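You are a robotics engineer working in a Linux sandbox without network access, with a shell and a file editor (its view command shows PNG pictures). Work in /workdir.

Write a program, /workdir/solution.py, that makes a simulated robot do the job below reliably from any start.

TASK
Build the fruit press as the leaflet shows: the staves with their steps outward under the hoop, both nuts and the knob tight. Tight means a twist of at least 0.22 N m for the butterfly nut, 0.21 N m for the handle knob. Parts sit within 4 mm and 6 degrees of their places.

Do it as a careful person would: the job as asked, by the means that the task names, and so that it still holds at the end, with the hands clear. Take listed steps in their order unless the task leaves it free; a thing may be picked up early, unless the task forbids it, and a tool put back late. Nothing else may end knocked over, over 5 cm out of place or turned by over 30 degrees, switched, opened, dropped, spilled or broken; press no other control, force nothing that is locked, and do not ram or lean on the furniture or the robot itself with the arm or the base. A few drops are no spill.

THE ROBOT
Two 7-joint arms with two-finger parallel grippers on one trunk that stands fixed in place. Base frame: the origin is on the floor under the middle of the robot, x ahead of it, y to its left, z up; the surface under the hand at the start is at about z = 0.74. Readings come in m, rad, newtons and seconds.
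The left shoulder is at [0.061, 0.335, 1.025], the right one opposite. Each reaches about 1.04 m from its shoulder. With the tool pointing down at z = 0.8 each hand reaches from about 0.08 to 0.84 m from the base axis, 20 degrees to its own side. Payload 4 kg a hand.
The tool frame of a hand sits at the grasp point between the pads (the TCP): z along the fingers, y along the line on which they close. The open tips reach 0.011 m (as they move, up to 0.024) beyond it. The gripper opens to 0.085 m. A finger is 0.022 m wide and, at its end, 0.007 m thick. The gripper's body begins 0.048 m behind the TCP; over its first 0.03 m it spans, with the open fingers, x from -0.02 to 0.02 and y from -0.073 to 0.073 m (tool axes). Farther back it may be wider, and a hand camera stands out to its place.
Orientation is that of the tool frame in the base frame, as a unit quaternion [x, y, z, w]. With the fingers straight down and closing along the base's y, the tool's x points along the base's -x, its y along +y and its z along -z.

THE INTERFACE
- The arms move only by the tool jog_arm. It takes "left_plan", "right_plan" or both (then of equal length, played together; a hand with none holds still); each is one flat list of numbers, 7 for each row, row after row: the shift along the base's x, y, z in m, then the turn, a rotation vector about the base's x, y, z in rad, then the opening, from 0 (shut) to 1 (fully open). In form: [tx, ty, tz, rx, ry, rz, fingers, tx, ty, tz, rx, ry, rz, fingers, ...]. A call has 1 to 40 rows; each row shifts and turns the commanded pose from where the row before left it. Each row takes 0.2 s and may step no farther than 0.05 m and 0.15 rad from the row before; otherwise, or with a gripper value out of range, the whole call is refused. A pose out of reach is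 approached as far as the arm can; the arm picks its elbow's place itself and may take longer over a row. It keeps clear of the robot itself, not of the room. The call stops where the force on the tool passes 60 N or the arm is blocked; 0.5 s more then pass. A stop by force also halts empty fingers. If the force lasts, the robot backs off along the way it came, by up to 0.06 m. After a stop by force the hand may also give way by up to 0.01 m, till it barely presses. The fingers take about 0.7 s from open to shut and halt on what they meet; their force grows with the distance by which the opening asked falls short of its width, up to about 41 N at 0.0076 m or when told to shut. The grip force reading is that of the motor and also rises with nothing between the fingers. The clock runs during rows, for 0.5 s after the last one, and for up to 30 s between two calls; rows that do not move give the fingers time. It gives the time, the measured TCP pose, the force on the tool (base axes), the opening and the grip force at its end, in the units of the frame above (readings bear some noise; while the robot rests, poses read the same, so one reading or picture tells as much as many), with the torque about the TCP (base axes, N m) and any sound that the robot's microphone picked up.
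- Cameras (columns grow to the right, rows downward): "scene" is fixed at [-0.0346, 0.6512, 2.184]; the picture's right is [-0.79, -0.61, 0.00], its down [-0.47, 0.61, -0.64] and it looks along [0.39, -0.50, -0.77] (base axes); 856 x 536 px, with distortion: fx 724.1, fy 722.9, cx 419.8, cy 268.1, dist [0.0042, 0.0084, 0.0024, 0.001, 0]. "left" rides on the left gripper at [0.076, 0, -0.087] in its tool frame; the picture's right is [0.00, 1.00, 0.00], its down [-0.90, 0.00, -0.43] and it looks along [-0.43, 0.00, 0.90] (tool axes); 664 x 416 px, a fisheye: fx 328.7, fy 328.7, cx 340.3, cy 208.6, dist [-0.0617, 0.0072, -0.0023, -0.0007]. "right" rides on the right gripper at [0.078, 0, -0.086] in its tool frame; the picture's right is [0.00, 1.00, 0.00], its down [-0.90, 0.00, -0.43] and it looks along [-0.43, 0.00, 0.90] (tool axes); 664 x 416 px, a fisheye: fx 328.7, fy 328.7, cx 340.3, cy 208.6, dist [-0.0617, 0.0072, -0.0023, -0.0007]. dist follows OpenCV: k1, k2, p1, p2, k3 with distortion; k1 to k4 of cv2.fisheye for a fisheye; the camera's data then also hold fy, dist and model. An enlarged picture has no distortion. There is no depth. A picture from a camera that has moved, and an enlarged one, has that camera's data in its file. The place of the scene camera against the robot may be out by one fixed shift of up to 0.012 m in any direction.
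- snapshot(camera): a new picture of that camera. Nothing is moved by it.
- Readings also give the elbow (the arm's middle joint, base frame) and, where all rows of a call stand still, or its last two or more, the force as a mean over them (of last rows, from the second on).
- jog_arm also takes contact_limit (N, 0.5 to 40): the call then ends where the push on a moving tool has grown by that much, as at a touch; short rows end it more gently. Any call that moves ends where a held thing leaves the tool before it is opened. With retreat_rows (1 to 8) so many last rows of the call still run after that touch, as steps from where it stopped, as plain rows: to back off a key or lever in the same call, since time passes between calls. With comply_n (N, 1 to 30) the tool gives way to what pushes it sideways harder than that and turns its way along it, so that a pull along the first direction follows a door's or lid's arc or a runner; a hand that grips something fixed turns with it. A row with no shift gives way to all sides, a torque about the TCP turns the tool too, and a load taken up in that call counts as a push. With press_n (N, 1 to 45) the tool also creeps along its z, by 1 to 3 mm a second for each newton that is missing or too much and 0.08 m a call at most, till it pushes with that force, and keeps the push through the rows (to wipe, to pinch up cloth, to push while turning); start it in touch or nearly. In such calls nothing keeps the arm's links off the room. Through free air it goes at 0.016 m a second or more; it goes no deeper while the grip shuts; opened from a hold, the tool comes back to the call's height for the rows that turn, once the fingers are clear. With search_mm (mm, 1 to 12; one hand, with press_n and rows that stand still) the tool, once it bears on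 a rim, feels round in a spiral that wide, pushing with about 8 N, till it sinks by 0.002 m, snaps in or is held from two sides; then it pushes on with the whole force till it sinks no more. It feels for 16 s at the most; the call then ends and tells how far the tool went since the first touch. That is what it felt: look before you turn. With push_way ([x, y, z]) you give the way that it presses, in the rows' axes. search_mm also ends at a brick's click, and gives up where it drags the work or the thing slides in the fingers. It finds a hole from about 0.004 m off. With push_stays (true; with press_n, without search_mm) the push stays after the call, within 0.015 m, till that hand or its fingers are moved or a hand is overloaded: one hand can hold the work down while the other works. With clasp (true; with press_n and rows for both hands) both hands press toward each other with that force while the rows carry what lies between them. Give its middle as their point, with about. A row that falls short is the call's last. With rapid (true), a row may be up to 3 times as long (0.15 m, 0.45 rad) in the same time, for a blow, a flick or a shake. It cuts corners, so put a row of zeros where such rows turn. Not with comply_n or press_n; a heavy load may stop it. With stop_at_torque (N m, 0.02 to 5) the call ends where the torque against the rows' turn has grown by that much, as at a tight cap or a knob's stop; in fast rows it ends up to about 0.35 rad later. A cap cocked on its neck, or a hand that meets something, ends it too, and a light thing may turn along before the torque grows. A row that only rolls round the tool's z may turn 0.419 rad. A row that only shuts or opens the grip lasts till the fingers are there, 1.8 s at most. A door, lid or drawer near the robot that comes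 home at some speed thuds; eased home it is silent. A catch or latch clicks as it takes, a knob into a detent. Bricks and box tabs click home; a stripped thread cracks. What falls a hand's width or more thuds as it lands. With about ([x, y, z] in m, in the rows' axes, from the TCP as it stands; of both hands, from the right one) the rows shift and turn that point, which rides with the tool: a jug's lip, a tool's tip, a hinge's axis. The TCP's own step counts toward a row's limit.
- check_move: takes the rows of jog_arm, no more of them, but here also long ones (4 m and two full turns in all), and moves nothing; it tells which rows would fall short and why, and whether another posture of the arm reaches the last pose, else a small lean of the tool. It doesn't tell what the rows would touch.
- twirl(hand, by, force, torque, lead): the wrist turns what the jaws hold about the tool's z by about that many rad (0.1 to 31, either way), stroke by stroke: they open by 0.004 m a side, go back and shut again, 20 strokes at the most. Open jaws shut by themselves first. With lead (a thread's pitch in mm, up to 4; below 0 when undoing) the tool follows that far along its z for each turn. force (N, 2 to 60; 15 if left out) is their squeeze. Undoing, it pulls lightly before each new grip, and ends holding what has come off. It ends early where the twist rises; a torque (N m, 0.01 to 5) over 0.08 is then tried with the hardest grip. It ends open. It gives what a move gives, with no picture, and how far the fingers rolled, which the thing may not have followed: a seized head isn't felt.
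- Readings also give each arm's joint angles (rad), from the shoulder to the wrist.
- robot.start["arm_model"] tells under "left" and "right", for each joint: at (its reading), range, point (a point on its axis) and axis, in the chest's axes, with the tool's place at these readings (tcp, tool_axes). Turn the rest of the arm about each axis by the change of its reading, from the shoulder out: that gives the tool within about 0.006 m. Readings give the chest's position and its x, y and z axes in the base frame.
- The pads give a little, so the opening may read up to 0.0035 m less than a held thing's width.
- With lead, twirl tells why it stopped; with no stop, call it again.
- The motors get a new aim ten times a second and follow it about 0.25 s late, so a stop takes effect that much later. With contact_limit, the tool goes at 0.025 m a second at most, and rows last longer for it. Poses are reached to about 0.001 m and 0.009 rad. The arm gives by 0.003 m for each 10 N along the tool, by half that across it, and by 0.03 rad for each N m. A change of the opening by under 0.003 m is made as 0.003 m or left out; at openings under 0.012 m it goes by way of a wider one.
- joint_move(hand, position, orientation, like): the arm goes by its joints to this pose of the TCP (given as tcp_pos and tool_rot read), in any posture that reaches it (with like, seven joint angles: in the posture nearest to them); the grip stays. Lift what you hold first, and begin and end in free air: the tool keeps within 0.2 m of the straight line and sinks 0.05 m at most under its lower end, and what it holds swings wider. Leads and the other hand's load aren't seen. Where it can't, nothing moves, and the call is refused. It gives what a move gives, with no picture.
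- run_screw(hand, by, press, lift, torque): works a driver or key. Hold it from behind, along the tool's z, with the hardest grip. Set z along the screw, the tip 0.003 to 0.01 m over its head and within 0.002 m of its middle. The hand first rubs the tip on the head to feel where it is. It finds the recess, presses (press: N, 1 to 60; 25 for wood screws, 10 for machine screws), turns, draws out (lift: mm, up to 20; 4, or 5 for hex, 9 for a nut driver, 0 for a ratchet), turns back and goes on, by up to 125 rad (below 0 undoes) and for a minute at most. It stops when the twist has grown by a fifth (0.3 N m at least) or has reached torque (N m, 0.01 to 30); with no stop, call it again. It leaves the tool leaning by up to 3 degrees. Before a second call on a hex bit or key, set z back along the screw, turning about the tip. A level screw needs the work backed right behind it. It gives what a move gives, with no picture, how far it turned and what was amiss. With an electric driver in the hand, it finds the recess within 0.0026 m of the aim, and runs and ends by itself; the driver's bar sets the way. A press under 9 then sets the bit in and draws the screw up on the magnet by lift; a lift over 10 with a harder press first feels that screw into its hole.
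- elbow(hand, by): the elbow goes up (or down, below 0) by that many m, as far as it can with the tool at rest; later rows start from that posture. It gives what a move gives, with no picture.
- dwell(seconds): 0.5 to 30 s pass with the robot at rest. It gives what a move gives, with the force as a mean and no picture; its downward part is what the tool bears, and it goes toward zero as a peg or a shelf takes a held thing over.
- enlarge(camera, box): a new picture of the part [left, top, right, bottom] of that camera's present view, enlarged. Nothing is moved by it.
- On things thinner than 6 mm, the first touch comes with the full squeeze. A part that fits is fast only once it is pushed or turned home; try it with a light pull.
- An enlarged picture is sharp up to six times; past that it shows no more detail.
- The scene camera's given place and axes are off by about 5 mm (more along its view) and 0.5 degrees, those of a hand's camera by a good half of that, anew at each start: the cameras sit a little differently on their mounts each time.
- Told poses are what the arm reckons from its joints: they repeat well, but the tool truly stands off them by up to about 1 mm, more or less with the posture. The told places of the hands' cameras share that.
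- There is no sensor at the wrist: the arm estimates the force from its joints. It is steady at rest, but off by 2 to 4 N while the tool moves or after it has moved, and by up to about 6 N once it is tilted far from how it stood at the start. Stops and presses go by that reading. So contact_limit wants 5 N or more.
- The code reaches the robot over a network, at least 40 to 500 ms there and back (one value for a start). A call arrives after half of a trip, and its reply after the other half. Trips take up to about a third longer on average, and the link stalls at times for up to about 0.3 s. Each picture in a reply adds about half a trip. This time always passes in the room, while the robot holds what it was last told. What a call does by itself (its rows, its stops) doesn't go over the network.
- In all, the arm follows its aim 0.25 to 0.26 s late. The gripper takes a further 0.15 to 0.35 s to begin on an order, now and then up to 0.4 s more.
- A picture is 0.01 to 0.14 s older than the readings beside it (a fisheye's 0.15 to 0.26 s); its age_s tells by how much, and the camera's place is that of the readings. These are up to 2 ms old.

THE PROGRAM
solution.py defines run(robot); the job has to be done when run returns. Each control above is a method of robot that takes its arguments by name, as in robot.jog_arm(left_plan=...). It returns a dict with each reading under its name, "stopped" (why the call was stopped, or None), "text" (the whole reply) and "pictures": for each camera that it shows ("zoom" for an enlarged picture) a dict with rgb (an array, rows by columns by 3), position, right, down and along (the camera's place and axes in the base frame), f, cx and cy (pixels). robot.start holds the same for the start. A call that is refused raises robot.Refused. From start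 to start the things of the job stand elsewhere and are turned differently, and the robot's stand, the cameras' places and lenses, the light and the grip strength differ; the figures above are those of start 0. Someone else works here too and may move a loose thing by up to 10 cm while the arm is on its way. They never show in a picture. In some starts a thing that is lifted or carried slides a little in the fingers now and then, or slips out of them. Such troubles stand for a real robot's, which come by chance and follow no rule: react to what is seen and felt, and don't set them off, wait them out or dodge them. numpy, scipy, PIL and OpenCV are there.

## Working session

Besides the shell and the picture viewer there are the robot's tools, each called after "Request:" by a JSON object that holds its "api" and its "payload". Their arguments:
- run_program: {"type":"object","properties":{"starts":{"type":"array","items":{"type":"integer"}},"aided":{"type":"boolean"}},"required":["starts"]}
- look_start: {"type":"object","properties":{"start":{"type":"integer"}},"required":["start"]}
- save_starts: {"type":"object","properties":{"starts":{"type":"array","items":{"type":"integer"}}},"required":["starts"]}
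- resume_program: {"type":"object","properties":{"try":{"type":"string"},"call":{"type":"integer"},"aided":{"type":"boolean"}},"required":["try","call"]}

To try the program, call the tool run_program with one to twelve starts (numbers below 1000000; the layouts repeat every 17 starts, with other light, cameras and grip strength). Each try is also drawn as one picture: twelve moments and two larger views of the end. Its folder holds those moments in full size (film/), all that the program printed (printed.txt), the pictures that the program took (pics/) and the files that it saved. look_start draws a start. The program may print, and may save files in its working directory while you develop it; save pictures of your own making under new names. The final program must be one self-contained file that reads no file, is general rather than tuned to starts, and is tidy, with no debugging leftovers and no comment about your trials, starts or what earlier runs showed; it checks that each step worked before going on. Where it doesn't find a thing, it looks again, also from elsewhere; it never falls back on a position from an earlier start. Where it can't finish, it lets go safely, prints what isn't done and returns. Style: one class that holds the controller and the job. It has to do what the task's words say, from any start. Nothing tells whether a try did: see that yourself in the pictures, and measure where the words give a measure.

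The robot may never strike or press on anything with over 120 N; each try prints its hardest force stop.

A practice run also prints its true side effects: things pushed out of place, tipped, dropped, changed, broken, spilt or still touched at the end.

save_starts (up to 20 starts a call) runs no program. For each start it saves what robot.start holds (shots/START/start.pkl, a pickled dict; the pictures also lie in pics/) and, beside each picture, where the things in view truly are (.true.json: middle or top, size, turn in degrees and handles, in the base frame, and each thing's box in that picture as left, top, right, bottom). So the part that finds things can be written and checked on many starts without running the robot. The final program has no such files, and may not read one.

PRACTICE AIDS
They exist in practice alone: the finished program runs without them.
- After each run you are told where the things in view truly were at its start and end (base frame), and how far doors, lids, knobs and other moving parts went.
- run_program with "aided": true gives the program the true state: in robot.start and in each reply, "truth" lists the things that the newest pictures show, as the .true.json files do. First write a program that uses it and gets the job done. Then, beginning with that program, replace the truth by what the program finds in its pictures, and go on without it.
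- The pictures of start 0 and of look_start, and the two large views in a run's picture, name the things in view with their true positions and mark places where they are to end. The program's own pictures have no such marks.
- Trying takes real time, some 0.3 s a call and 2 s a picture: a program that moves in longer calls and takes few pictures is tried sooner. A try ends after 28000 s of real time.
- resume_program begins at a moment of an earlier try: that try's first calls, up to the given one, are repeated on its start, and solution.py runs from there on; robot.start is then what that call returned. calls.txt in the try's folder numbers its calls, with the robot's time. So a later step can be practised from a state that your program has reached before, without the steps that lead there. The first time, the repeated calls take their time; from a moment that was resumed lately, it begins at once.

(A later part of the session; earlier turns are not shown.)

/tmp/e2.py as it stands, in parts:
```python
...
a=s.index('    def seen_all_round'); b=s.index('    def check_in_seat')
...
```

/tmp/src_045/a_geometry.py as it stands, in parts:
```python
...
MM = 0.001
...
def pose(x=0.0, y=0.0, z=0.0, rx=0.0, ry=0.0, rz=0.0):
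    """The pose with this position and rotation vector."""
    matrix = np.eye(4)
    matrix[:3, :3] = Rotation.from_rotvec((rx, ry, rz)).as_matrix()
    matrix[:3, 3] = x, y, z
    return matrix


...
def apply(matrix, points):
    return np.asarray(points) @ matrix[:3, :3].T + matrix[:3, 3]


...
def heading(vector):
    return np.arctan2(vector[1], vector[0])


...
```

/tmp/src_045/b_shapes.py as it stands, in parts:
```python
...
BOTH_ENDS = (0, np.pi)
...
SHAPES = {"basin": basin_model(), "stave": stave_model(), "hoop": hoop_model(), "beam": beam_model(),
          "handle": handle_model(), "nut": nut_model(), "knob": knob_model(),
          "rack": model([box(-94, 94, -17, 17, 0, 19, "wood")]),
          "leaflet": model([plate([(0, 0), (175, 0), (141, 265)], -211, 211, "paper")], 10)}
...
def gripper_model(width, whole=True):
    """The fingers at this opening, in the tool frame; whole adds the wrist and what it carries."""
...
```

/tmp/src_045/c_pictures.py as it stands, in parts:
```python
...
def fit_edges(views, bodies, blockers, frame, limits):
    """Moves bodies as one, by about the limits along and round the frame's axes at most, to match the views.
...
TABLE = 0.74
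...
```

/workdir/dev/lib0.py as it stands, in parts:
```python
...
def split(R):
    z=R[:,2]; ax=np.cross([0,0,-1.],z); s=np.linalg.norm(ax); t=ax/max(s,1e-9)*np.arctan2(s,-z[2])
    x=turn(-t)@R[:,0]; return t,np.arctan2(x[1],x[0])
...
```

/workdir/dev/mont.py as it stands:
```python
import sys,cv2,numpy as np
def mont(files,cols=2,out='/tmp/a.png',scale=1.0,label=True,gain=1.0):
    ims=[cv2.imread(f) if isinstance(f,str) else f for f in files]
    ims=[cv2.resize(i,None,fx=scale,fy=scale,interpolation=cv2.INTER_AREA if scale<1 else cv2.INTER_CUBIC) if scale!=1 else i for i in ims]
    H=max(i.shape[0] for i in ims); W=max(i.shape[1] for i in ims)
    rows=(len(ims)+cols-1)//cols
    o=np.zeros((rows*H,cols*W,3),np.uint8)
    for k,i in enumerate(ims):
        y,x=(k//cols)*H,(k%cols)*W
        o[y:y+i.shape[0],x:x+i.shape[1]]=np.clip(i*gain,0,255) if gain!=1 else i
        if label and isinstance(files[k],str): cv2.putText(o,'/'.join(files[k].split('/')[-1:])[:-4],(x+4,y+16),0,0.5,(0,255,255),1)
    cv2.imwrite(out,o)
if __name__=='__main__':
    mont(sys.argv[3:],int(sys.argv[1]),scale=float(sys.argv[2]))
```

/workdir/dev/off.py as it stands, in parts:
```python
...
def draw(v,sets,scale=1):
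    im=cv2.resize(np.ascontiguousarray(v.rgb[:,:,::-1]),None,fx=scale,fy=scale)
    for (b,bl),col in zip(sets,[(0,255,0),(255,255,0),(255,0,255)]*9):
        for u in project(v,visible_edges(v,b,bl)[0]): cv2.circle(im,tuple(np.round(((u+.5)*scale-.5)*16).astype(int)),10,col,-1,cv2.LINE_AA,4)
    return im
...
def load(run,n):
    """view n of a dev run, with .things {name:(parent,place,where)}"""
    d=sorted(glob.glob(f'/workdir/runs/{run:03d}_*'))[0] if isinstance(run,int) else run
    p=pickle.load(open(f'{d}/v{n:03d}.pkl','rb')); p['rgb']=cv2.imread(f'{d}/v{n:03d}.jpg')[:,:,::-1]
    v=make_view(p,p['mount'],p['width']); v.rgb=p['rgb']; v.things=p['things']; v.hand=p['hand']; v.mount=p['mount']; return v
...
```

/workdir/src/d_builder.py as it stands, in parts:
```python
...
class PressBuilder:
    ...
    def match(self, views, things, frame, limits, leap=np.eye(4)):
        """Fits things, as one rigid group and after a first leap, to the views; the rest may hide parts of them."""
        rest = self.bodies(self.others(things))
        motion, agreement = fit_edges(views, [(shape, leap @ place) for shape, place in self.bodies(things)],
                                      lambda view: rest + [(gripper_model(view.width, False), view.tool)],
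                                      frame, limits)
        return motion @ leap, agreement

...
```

View /tmp/a.png

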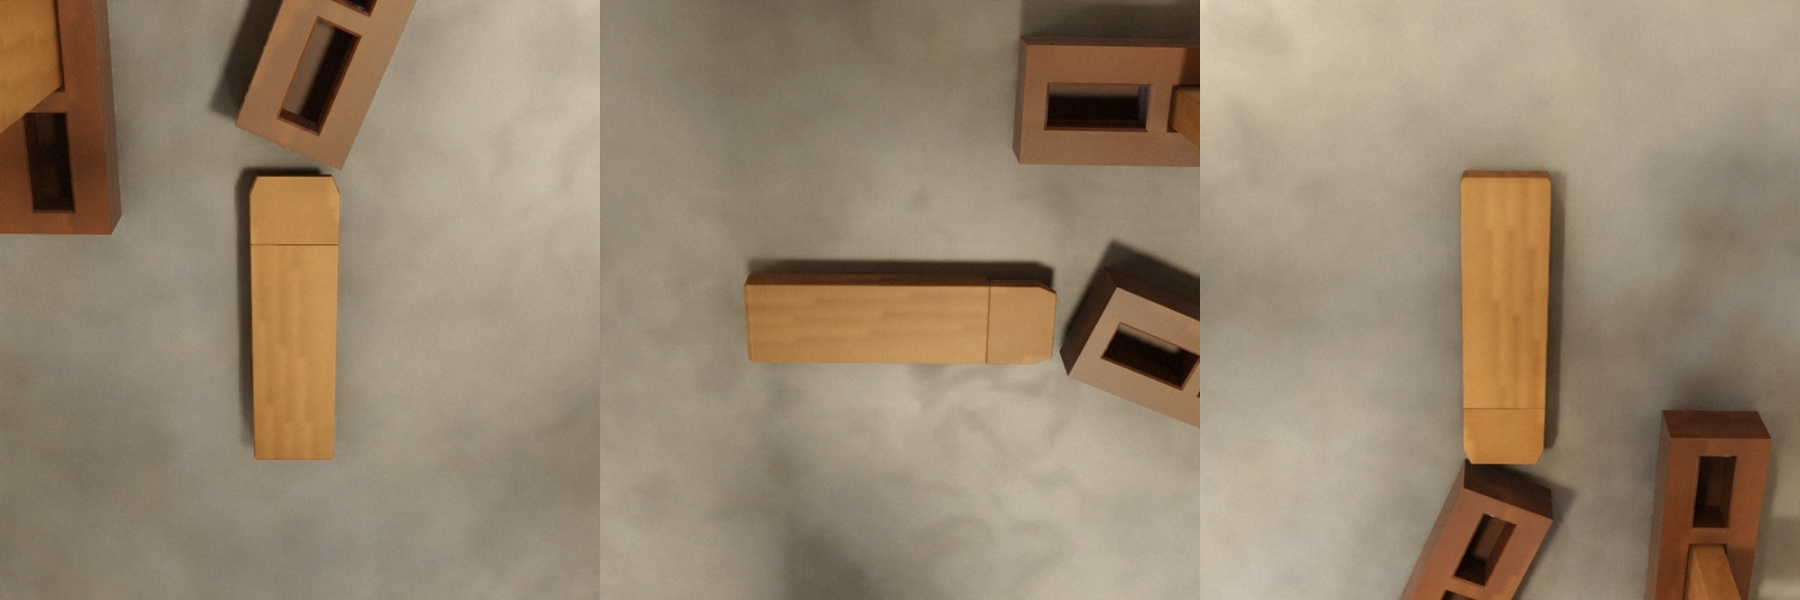

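```bash
cd /workdir/dev; cat > cases.py <<'EOF'
import re,glob,os,pickle,numpy as np
out=[]
for f in sorted(glob.glob('/workdir/runs/0[345]*/log.txt')):
    d=os.path.dirname(f); n=None
    for line in open(f):
        m=re.match(r'SEARCH (stave \d+) views (\d+) (\d+)',line)
        if line.startswith('SEARCH'):
            mm=re.match(r'SEARCH (.*) views (\d+) (\d+)',line)
            if mm:
                if n is None or int(mm[3])!=last: n=int(mm[3])
                last=int(mm[3])
        if 'ANYHOW' in line and n is not None:
            m=re.match(r'\s*ANYHOW (stave \d+) \[(.*?)\] \[(.*?)\] \[(.*?)\]',line)
            if m:
                p=np.array(m[4].split(),float); sc=np.array(m[3].split(),float)
                from scipy.spatial.transform import Rotation as R
                up=R.from_rotvec(p[3:]).as_matrix()[2,2]
                if abs(up)<0.5 and p[2]<0.79 and os.path.exists(f'{d}/v{n+6:03d}.pkl'):
                    out.append((os.path.basename(d),m[1],n+1,np.array(m[2].split(),float),sc[0],p))
            n+=6
seen=[];res=[]
for o in out:
    k=(o[0],round(o[3][0],2),round(o[3][1],2))
    if k in seen: continue
    seen.append(k);res.append(o)
for o in res: print(o[0],o[1],o[2],o[3],o[4],o[5])
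pickle.dump(res,open('cases.pkl','wb'))
EOF
python3 cases.py | cut -c1-140 | grep -v "031_start2\|045_start130"
```

```text
030_start14 stave 10 21 [0.406 0.073 0.745] 0.65 [ 0.404  0.023  0.746 -1.575  0.042 -0.045]
030_start16 stave 9 59 [0.457 0.196 0.754] 0.84 [ 0.504  0.206  0.763  1.427 -1.18  -0.954]
030_start5 stave 4 80 [0.666 0.167 0.745] 0.77 [0.617 0.176 0.747 1.3   1.076 1.066]
030_start5 stave 2 136 [0.608 0.119 0.749] 0.81 [ 0.584  0.164  0.746 -0.493  1.905 -1.962]
030_start5 stave 1 155 [0.568 0.195 0.745] 0.77 [ 0.546  0.151  0.746 -1.544  0.347 -0.369]
031_start12 stave 6 32 [0.541 0.199 0.743] 0.66 [ 0.568  0.154  0.743  0.541 -1.91  -1.934]
031_start14 stave 9 26 [0.471 0.075 0.747] 0.81 [ 0.422  0.083  0.745 -1.104  1.34  -1.324]
031_start5 stave 10 26 [0.526 0.315 0.75 ] 0.7 [ 0.549  0.344  0.746  1.5   -0.514 -0.499]
036_start53 stave 10 75 [0.658 0.108 0.749] 0.7 [ 0.667  0.158  0.746  1.571 -0.143 -0.113]
038_start53 stave 10 7 [0.662 0.101 0.746] 0.79 [ 0.671  0.15   0.746  1.57  -0.137 -0.116]
039_start53 stave 10 7 [0.676 0.063 0.746] 0.7 [ 0.685  0.113  0.746  1.556 -0.152 -0.101]
040_start65 stave 4 61 [0.519 0.166 0.746] 0.76 [ 0.543  0.21   0.746  1.533 -0.387 -0.378]
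040_start65 stave 4 78 [0.521 0.116 0.746] 0.8 [ 0.545  0.161  0.746  1.54  -0.381 -0.395]
045_start128 stave 4 53 [0.595 0.044 0.75 ] 0.76 [0.566 0.08  0.746 1.505 0.528 0.519]
045_start129 stave 4 58 [0.504 0.466 0.768] 0.68 [0.454 0.466 0.746 1.231 1.158 1.126]
045_start131 stave 1 35 [0.665 0.185 0.755] 0.66 [ 0.643  0.14   0.746 -1.531  0.4   -0.427]
047_start130 stave 9 10 [0.535 0.371 0.752] 0.79 [ 0.536  0.319  0.746 -1.573 -0.012 -0.015]
047_start130 stave 9 53 [0.531 0.227 0.75 ] 0.8 [0.517 0.273 0.746 1.566 0.231 0.245]
049_start133 stave 5 34 [0.519 0.34  0.749] 0.46 [ 0.521  0.39   0.747  1.564 -0.109  0.113]
049_start133 stave 5 40 [0.593 0.291 0.791] 0.52 [ 0.522  0.289  0.746 -1.572 -0.024 -0.021]
049_start133 stave 5 64 [0.599 0.284 0.796] 0.41 [ 0.521  0.39   0.749  1.554  0.205 -0.202]
049_start140 stave 2 36 [0.689 0.226 0.753] 0.5 [ 0.724  0.262  0.753  1.537 -0.65  -0.539]
049_start140 stave 2 42 [0.721 0.273 0.796] 0.5 [ 0.661  0.191  0.747 -1.364  0.407 -0.651]
049_start140 stave 4 77 [ 0.51  -0.25   0.748] 0.47 [ 0.488 -0.21   0.748 -0.317  1.923 -1.842]
049_start140 stave 4 101 [ 0.512 -0.255  0.75 ] 0.46 [ 0.488 -0.21   0.748 -0.308  1.92  -1.837]
049_start140 stave 4 127 [0.631 0.138 0.747] 0.66 [ 0.581  0.136  0.746 -1.224  1.184 -1.188]
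049_start140 stave 6 133 [ 0.516 -0.261  0.749] 0.46 [ 0.488 -0.209  0.746  1.545  0.369  0.403]
049_start140 stave 2 246 [ 0.604 -0.442  0.749] 0.45 [ 0.551 -0.444  0.756 -1.298  1.289 -1.082]
049_start140 stave 2 252 [ 0.557 -0.441  0.791] 0.46 [ 0.529 -0.446  0.755  1.166  1.267  1.262]
049_start140 stave 2 258 [ 0.624 -0.438  0.791] 0.46 [ 0.551 -0.444  0.757 -1.297  1.293 -1.077]
049_start140 stave 2 288 [ 0.54  -0.443  0.791] 0.44 [ 0.629 -0.442  0.746  1.126 -1.135 -1.191]
049_start140 stave 2 344 [ 0.582 -0.444  0.758] 0.4 [ 0.552 -0.443  0.752 -1.245  1.27  -1.111]
049_start140 stave 2 356 [ 0.543 -0.448  0.791] 0.49 [ 0.551 -0.445  0.754  1.212  1.321  1.181]
049_start140 stave 2 391 [ 0.613 -0.441  0.753] 0.62 [ 0.637 -0.396  0.755 -0.525 -1.927  1.93 ]
049_start143 stave 1 26 [0.605 0.17  0.759] 0.72 [ 0.648  0.177  0.777 -1.397 -1.628  1.112]
```

```bash
cd /workdir/dev; sed -n 1,60p sim.py | cut -c1-200; cat > ly2.py <<'EOF'
from off import *
import pickle,sys
cases=[c for c in pickle.load(open('cases.pkl','rb')) if c[0] not in ('031_start2','045_start130')]
S=SHAPES['stave']
def flat(place):
    mid=apply(place,S.middle); h=heading(place[:3,2])
    return [pose(*mid[:2],TABLE+5.5*MM,rz=h+e)@pose(ry=np.pi/2)@pose(rz=r)@pose(*-S.middle) for e in BOTH_ENDS for r in (np.pi/2,-np.pi/2)]
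for run,name,first,spot,sc,p in cases:
    d='/workdir/runs/'+run
    vs=[load(d,first+k) for k in (1,3,5)]
    rest=[(SHAPES[n.split()[0]],w) for n,(par,pl,w) in vs[0].things.items() if w is not None and n!=name]
    out=[]
    for pl in flat(pose(*p)):
        for lee in (0.008,0.003):
            fr=pose(*apply(pl,S.middle))
            m,ag=fit_edges(vs,[(S,pl)],lambda v:rest+[(gripper_model(v.width,False),v.tool)],fr,(lee,lee,0.002,0.004,0.004,lee/S.radius))
            pl=m@pl
        out.append((ag,pl))
    b=max(out,key=lambda o:o[0])
    print(run,first,'old',sc,'flat',np.round([o[0] for o in out],2),'stepup' if b[1][2,1]>0 else 'stepdown',np.round(apply(b[1],S.middle)*1000,1),round(heading(b[1][:3,2]),2),flush=True)
EOF
python3 ly2.py
```

```text
from off import *
exec(open('/workdir/src/d_builder.py').read())
class Fake:
    class Refused(Exception): pass
    start=pickle.load(open('/workdir/shots/0/start.pkl','rb'))
class Dry(PressBuilder):
    out=''
    def debug(s,*a): pass
    def take(s,hand,thing,grip): s.tool[hand]=s.where(thing)@grip.place; thing.parent,thing.place,thing.grasp=hand,inv(grip.place),grip
    def go(s,hand,*g,**k): s.tool[hand]=g[-1]
    def move(s,hand,*g,**k): s.tool[hand]=g[-1]
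    def set_width(s,*a): pass
    def observe(s,*a): pass
    def refit(s,*a): pass
    def picture(s,*a): pass
    def tighten(s,*a): pass
    def check_in_seat(s,*a): return 0
    def survey(s): pass
    def prepare(s): s.surveys=1; return True
    def jog(s,*a,**k): pass
    def withdraw(s): return True
    def park(s,*a): pass
    def slide_clear(s,t): s.out+=f" SLIDE {t.name}"; raise RuntimeError("slide")
    def set_down(s,hand,t,place): s.out+=f' [{t.name} {hand[0]} ->{np.round(place[:2,3],2)}]'; t.parent,t.place=None,place
    def draw_basin(s,goal):
        p=s.things['basin'].place; PressBuilder.draw_basin(s,goal); s.out+=f' <drag {np.round((goal-p)[:2,3],2)} L{norm(goal[:2,3]-SHOULDER["left"][:2]):.3f} R{norm(goal[:2,3]-SHOULDER["right"][:2]):.
    def insert(s,hand,t,seat):
        s.out+=f' {t.kind[0]}{hand[0].upper()}{round(np.arccos(-t.grasp.place[2,2])/DEG) or ""}'; t.parent,t.place,t.seat='basin',seat,seat
def world(s,cls=Dry):
    b=cls(Fake()); T=truth(s); st=[]; k=0
    for t in T:
        y=t['yaw']*DEG; P=pose(*t['centre'][:2],TABLE,rz=y); n=t['name'].split()[-1]
        if n=='basin': b.things[n].place=P@pose(y=.0155)
        elif n=='stave': st.append(P)
        elif n=='nut': k+=1; b.things[f'nut {k}'].place=P
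        else: b.things[n].place=P
    for r in (1,2):
        mids=[P for P in st if sum(norm(Q[:3,3]-P[:3,3])<.075 and abs((inv(P)@Q)[1,3])<.006 for Q in st)==5]
        b.things[f'rack {r}'].place=mids[r-1]
    b.things['knob'].place=pose(.5,-.52,TABLE); b.things['leaflet'].place=pose(.86,0,TABLE)
    b.tabletop=None; b.table_edge=min(b.bulk(b.things.values())[:,0].min()-.02, EDGE.get(s,1))
    return b
EDGE={}
if __name__=='__main__':
  for s in map(int,sys.argv[1:]) if sys.argv[1:] else range(17):
    b=world(s); t0=time.time(); b.run()
    print(s,f'edge {b.table_edge:.2f}',b.out,round(time.time()-t0,1),flush=True)
030_start14 21 old 0.65 flat [0.57 0.68 0.46 0.56] stepdown [406.6  74.2 745.8] 1.52
030_start16 59 old 0.84 flat [0.43 0.4  0.41 0.39] stepup [455.6 193.6 745.6] -2.96
030_start5 80 old 0.77 flat [0.75 0.68 0.54 0.57] stepup [667.3 166.7 746.3] -0.19
030_start5 136 old 0.81 flat [0.64 0.7  0.56 0.54] stepdown [608.6 119.1 746.7] -1.07
030_start5 155 old 0.77 flat [0.7  0.79 0.63 0.62] stepdown [568.8 196.5 745.9] 1.12
031_start12 32 old 0.66 flat [0.66 0.55 0.36 0.44] stepup [541.6 197.8 743.1] 2.11
031_start14 26 old 0.81 flat [0.7  0.78 0.6  0.64] stepdown [472.5  74.3 745.5] -0.17
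031_start5 26 old 0.7 flat [0.68 0.59 0.42 0.42] stepup [518.  303.3 746. ] -2.22
036_start53 75 old 0.7 flat [0.61 0.55 0.42 0.5 ] stepup [658.8 107.6 745.1] -1.73
038_start53 7 old 0.79 flat [0.74 0.62 0.47 0.48] stepup [662.3  99.9 744.9] -1.73
039_start53 7 old 0.7 flat [0.71 0.56 0.42 0.5 ] stepup [676.7  62.9 745.2] -1.73
040_start65 61 old 0.76 flat [0.77 0.7  0.53 0.58] stepup [519.4 165.  745.6] -2.06
040_start65 78 old 0.8 flat [0.8  0.68 0.57 0.52] stepup [520.6 116.6 745.1] -2.07
045_start128 53 old 0.76 flat [0.77 0.61 0.45 0.52] stepup [597.3  39.9 744.4] -0.9
045_start129 58 old 0.68 flat [0.72 0.58 0.4  0.47] stepup [504.8 461.7 746.3] -0.09
045_start131 35 old 0.66 flat [0.59 0.68 0.46 0.48] stepdown [668.4 183.8 743.1] 1.04
047_start130 10 old 0.79 flat [0.62 0.76 0.57 0.65] stepdown [535.7 370.2 743.4] 1.57
047_start130 53 old 0.8 flat [0.73 0.57 0.42 0.48] stepup [532.1 224.2 744.8] -1.27
049_start133 34 old 0.46 flat [0.53 0.56 0.42 0.42] stepdown [520.6 339.  746.3] -1.57
049_start133 40 old 0.52 flat [0.42 0.48 0.55 0.59] stepdown [520.8 339.  746.4] -1.57
049_start133 64 old 0.41 flat [0.51 0.56 0.44 0.52] stepdown [520.9 339.8 746.1] -1.57
049_start140 36 old 0.5 flat [0.38 0.36 0.31 0.34] stepup [689.8 224.8 745.9] -2.34
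049_start140 42 old 0.5 flat [0.29 0.36 0.38 0.35] stepup [687.9 227.8 746. ] -2.24
049_start140 77 old 0.47 flat [0.42 0.48 0.32 0.4 ] stepdown [ 511.6 -254.3  745.5] -1.08
049_start140 101 old 0.46 flat [0.51 0.53 0.35 0.41] stepdown [ 511.5 -254.2  745.4] -1.08
049_start140 127 old 0.66 flat [0.58 0.63 0.47 0.51] stepdown [631.5 137.3 744.7] 0.03
049_start140 133 old 0.46 flat [0.45 0.5  0.35 0.38] stepdown [ 511.6 -253.8  745.2] -1.08
049_start140 246 old 0.45 flat [0.38 0.44 0.32 0.34] stepdown [ 602.7 -439.6  745.2] -0.0
049_start140 252 old 0.46 flat [0.29 0.28 0.37 0.35] stepup [ 580.2 -439.7  745.4] 3.14
049_start140 258 old 0.46 flat [0.38 0.46 0.34 0.36] stepdown [ 602.6 -439.6  745.2] 0.0
049_start140 288 old 0.44 flat [0.3  0.34 0.28 0.3 ] stepdown [ 580.7 -440.4  745.4] -3.13
049_start140 344 old 0.4 flat [0.36 0.49 0.33 0.36] stepdown [ 602.7 -439.8  744.9] -0.0
049_start140 356 old 0.49 flat [0.4  0.46 0.32 0.36] stepdown [ 602.8 -439.9  744.7] -0.01
049_start140 391 old 0.62 flat [0.28 0.31 0.29 0.26] stepdown [ 610.2 -442.1  745.3] -2.09
049_start143 26 old 0.72 flat [0.43 0.42 0.3  0.4 ] stepup [601.  166.5 744.9] -3.02
```

```bash
cd /workdir/dev; cat > ly3.py <<'EOF'
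from off import *
import pickle,sys
cases=[c for c in pickle.load(open('cases.pkl','rb')) if c[0] not in ('031_start2','045_start130')]
S=SHAPES['stave']
def flat(place):
    mid=apply(place,S.middle); h=heading(place[:3,2])
    return [pose(*mid[:2],TABLE+5.5*MM,rz=h+e)@pose(ry=np.pi/2)@pose(rz=r)@pose(*-S.middle) for e in BOTH_ENDS for r in (np.pi/2,-np.pi/2)]
ims=[]
for run,name,first,spot,sc,p in cases:
    d='/workdir/runs/'+run
    vs=[load(d,first+k) for k in (1,3,5)]
    rest=[(SHAPES[n.split()[0]],w) for n,(par,pl,w) in vs[0].things.items() if w is not None and n!=name]
    bl=lambda v:rest+[(gripper_model(v.width,False),v.tool)]
    out=[]
    for pl in flat(pose(*p)):
        for lee in (0.008,0.003):
            fr=pose(*apply(pl,S.middle))
            m,ag=fit_edges(vs,[(S,pl)],bl,fr,(lee,lee,0.002,0.004,0.004,lee/S.radius))
            pl=m@pl
        per=[fit_edges([v],[(S,pl)],bl,pose(*apply(pl,S.middle)),(.0015,.0015,0.0015,0.004,0.004,0.015)) for v in vs]
        out.append((ag,pl,np.mean([q[1] for q in per]),[np.round((apply(q[0]@pl,S.middle)-apply(pl,S.middle))*1000,1) for q in per]))
    b=max(out,key=lambda o:o[2])
    print(run,first,'old',sc,'flat',np.round([o[0] for o in out],2),'per',np.round([o[2] for o in out],2),*b[3],flush=True)
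    if (run,first) in (('049_start133',34),('049_start140',77),('049_start140',246)):
        ims.append(np.hstack([cv2.resize(draw(v,[([(S,b[1])],bl(v))]),(600,600)) for v in vs]))
cv2.imwrite('/tmp/a.png',np.vstack(ims))
EOF
python3 ly3.py
```

```text
030_start14 21 old 0.65 flat [0.57 0.68 0.46 0.56] per [0.66 0.78 0.55 0.6 ] [ 0.1 -0.1 -0.1] [-0.  -0.1 -0.1] [-0.6  0.1 -0.1]
030_start16 59 old 0.84 flat [0.43 0.4  0.41 0.39] per [0.44 0.38 0.42 0.39] [ 0.1 -0.1 -0. ] [-0.2 -0.   0. ] [-0.   0.1  0. ]
030_start5 80 old 0.77 flat [0.75 0.68 0.54 0.57] per [0.82 0.74 0.54 0.56] [ 0.3  0.  -0.1] [ 0.   0.  -0.1] [-0.2 -0.1 -0. ]
030_start5 136 old 0.81 flat [0.64 0.7  0.56 0.54] per [0.74 0.78 0.55 0.57] [0.5 0.1 0. ] [-0.  -0.  -0.1] [-0.2  0.1 -0.1]
030_start5 155 old 0.77 flat [0.7  0.79 0.63 0.62] per [0.72 0.81 0.63 0.64] [ 0.2 -0.1 -0.1] [-0.1  0.2 -0.2] [-0.1 -0.  -0. ]
031_start12 32 old 0.66 flat [0.66 0.55 0.36 0.44] per [0.74 0.61 0.42 0.49] [ 0.1 -0.2 -0.1] [ 0.1  0.  -0.1] [-0.4 -0.1 -0. ]
031_start14 26 old 0.81 flat [0.7  0.78 0.6  0.64] per [0.73 0.82 0.63 0.66] [ 0.  -0.1 -0.1] [-0.   0.2 -0.1] [-0.1 -0.2 -0.1]
031_start5 26 old 0.7 flat [0.68 0.59 0.42 0.42] per [0.7  0.65 0.42 0.44] [-0.  -0.  -0.1] [-0.1  0.3 -0.1] [ 0.2  0.1 -0.2]
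036_start53 75 old 0.7 flat [0.61 0.55 0.42 0.5 ] per [0.76 0.65 0.51 0.62] [ 0.1 -0.2 -0.1] [-0.   0.1 -0.1] [-0.5  0.1 -0.1]
038_start53 7 old 0.79 flat [0.74 0.62 0.47 0.48] per [0.83 0.66 0.52 0.53] [ 0.1 -0.2 -0. ] [ 0.   0.2 -0.1] [-0.1  0.4 -0.1]
039_start53 7 old 0.7 flat [0.71 0.56 0.42 0.5 ] per [0.77 0.62 0.44 0.49] [ 0.1 -0.3 -0.1] [ 0.1  0.3 -0.1] [-0.2  0.2 -0.1]
040_start65 61 old 0.76 flat [0.77 0.7  0.53 0.58] per [0.78 0.74 0.54 0.57] [-0.1 -0.1 -0. ] [ 0.   0.1 -0. ] [0.1 0.1 0. ]
040_start65 78 old 0.8 flat [0.8  0.68 0.57 0.52] per [0.82 0.73 0.6  0.54] [-0.1 -0.  -0. ] [-0.1  0.  -0.1] [0.2 0.1 0. ]
045_start128 53 old 0.76 flat [0.77 0.61 0.45 0.52] per [0.77 0.6  0.43 0.58] [ 0.2 -0.1 -0. ] [-0.2 -0.   0. ] [-0.1  0.3 -0.1]
045_start129 58 old 0.68 flat [0.72 0.58 0.4  0.47] per [0.85 0.6  0.46 0.51] [ 0.5  0.2 -0.1] [-0.  -0.2 -0.1] [-0.3  0.  -0.1]
045_start131 35 old 0.66 flat [0.59 0.68 0.46 0.48] per [0.64 0.73 0.51 0.55] [ 0.2 -0.2 -0.1] [-0.1  0.3 -0. ] [-0.1 -0.1 -0. ]
047_start130 10 old 0.79 flat [0.62 0.76 0.57 0.65] per [0.67 0.78 0.58 0.67] [ 0.  -0.1  0.1] [ 0.   0.3 -0.1] [-0.1 -0.   0.2]
047_start130 53 old 0.8 flat [0.73 0.57 0.42 0.48] per [0.73 0.6  0.45 0.49] [ 0.1 -0.1 -0. ] [ 0.1 -0.1 -0.1] [-0.4  0.3 -0.1]
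049_start133 34 old 0.46 flat [0.53 0.56 0.42 0.42] per [0.68 0.74 0.59 0.61] [0.9 0.3 0. ] [-0.1  0.9 -0.1] [ 0.  -0.1 -0.1]
049_start133 40 old 0.52 flat [0.42 0.48 0.55 0.59] per [0.52 0.61 0.64 0.72] [ 0.6  0.2 -0.2] [-0.1  0.8 -0.1] [-0.1 -0.  -0.2]
049_start133 64 old 0.41 flat [0.51 0.56 0.44 0.52] per [0.66 0.74 0.55 0.54] [ 0.7  0.  -0.4] [-0.1  0.1 -0.1] [-0.  -0.2 -0.1]
049_start140 36 old 0.5 flat [0.38 0.36 0.31 0.34] per [0.38 0.38 0.33 0.34] [ 0.  0. -0.] [-0.1 -0.1  0.1] [ 0.1 -0.2  0.1]
049_start140 42 old 0.5 flat [0.29 0.36 0.38 0.35] per [0.32 0.37 0.38 0.37] [ 0.2 -0.  -0. ] [-0.   0.1 -0. ] [ 0.  -0.1  0.1]
049_start140 77 old 0.47 flat [0.42 0.48 0.32 0.4 ] per [0.58 0.62 0.35 0.52] [ 0.3 -0.4 -0.2] [-0.1 -0.  -0.2] [-0.8 -0.4 -0.1]
049_start140 101 old 0.46 flat [0.51 0.53 0.35 0.41] per [0.6  0.65 0.41 0.52] [ 0.3 -0.4 -0.2] [-0.1  0.1 -0.2] [-0.4 -0.2 -0.1]
049_start140 127 old 0.66 flat [0.58 0.63 0.47 0.51] per [0.61 0.73 0.48 0.56] [ 0.  -0.  -0.1] [ 0.3  0.4 -0.2] [-0.1 -0.1 -0.2]
049_start140 133 old 0.46 flat [0.45 0.5  0.35 0.38] per [0.59 0.66 0.4  0.51] [ 0.3 -0.4 -0.1] [-0.1 -0.  -0.2] [-0.9 -0.4 -0.1]
049_start140 246 old 0.45 flat [0.38 0.44 0.32 0.34] per [0.38 0.46 0.35 0.34] [ 0.  -0.3 -0.1] [0.  0.1 0. ] [-0.3 -0.1 -0. ]
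049_start140 252 old 0.46 flat [0.29 0.28 0.37 0.35] per [0.26 0.26 0.37 0.39] [ 0.2 -0.1 -0. ] [-0.3  0.5  0.1] [-0.2 -0.   0. ]
049_start140 258 old 0.46 flat [0.38 0.46 0.34 0.36] per [0.39 0.48 0.36 0.37] [ 0.1 -0.4 -0.2] [0.  0.1 0. ] [-0.1 -0.1 -0. ]
049_start140 288 old 0.44 flat [0.3  0.34 0.28 0.3 ] per [0.33 0.34 0.26 0.34] [-0.1  1.8  0.7] [0. 0. 0.] [-0.3 -0.2  0. ]
049_start140 344 old 0.4 flat [0.36 0.49 0.33 0.36] per [0.37 0.52 0.38 0.36] [ 0.2 -0.2  0. ] [0.  0.2 0. ] [-0.2 -0.1 -0.1]
049_start140 356 old 0.49 flat [0.4  0.46 0.32 0.36] per [0.4  0.49 0.34 0.36] [ 0.1 -0.2 -0.1] [0.  0.2 0. ] [-0.1 -0.  -0.1]
049_start140 391 old 0.62 flat [0.28 0.31 0.29 0.26] per [0.35 0.38 0.29 0.32] [-0.3  0.1  0. ] [ 0.1 -0.1 -0. ] [ 0.4 -0.1  0. ]
049_start143 26 old 0.72 flat [0.43 0.42 0.3  0.4 ] per [0.47 0.44 0.32 0.38] [ 0.1 -0.2 -0.1] [-0.   0.1  0. ] [-0.1  0.   0. ]
```

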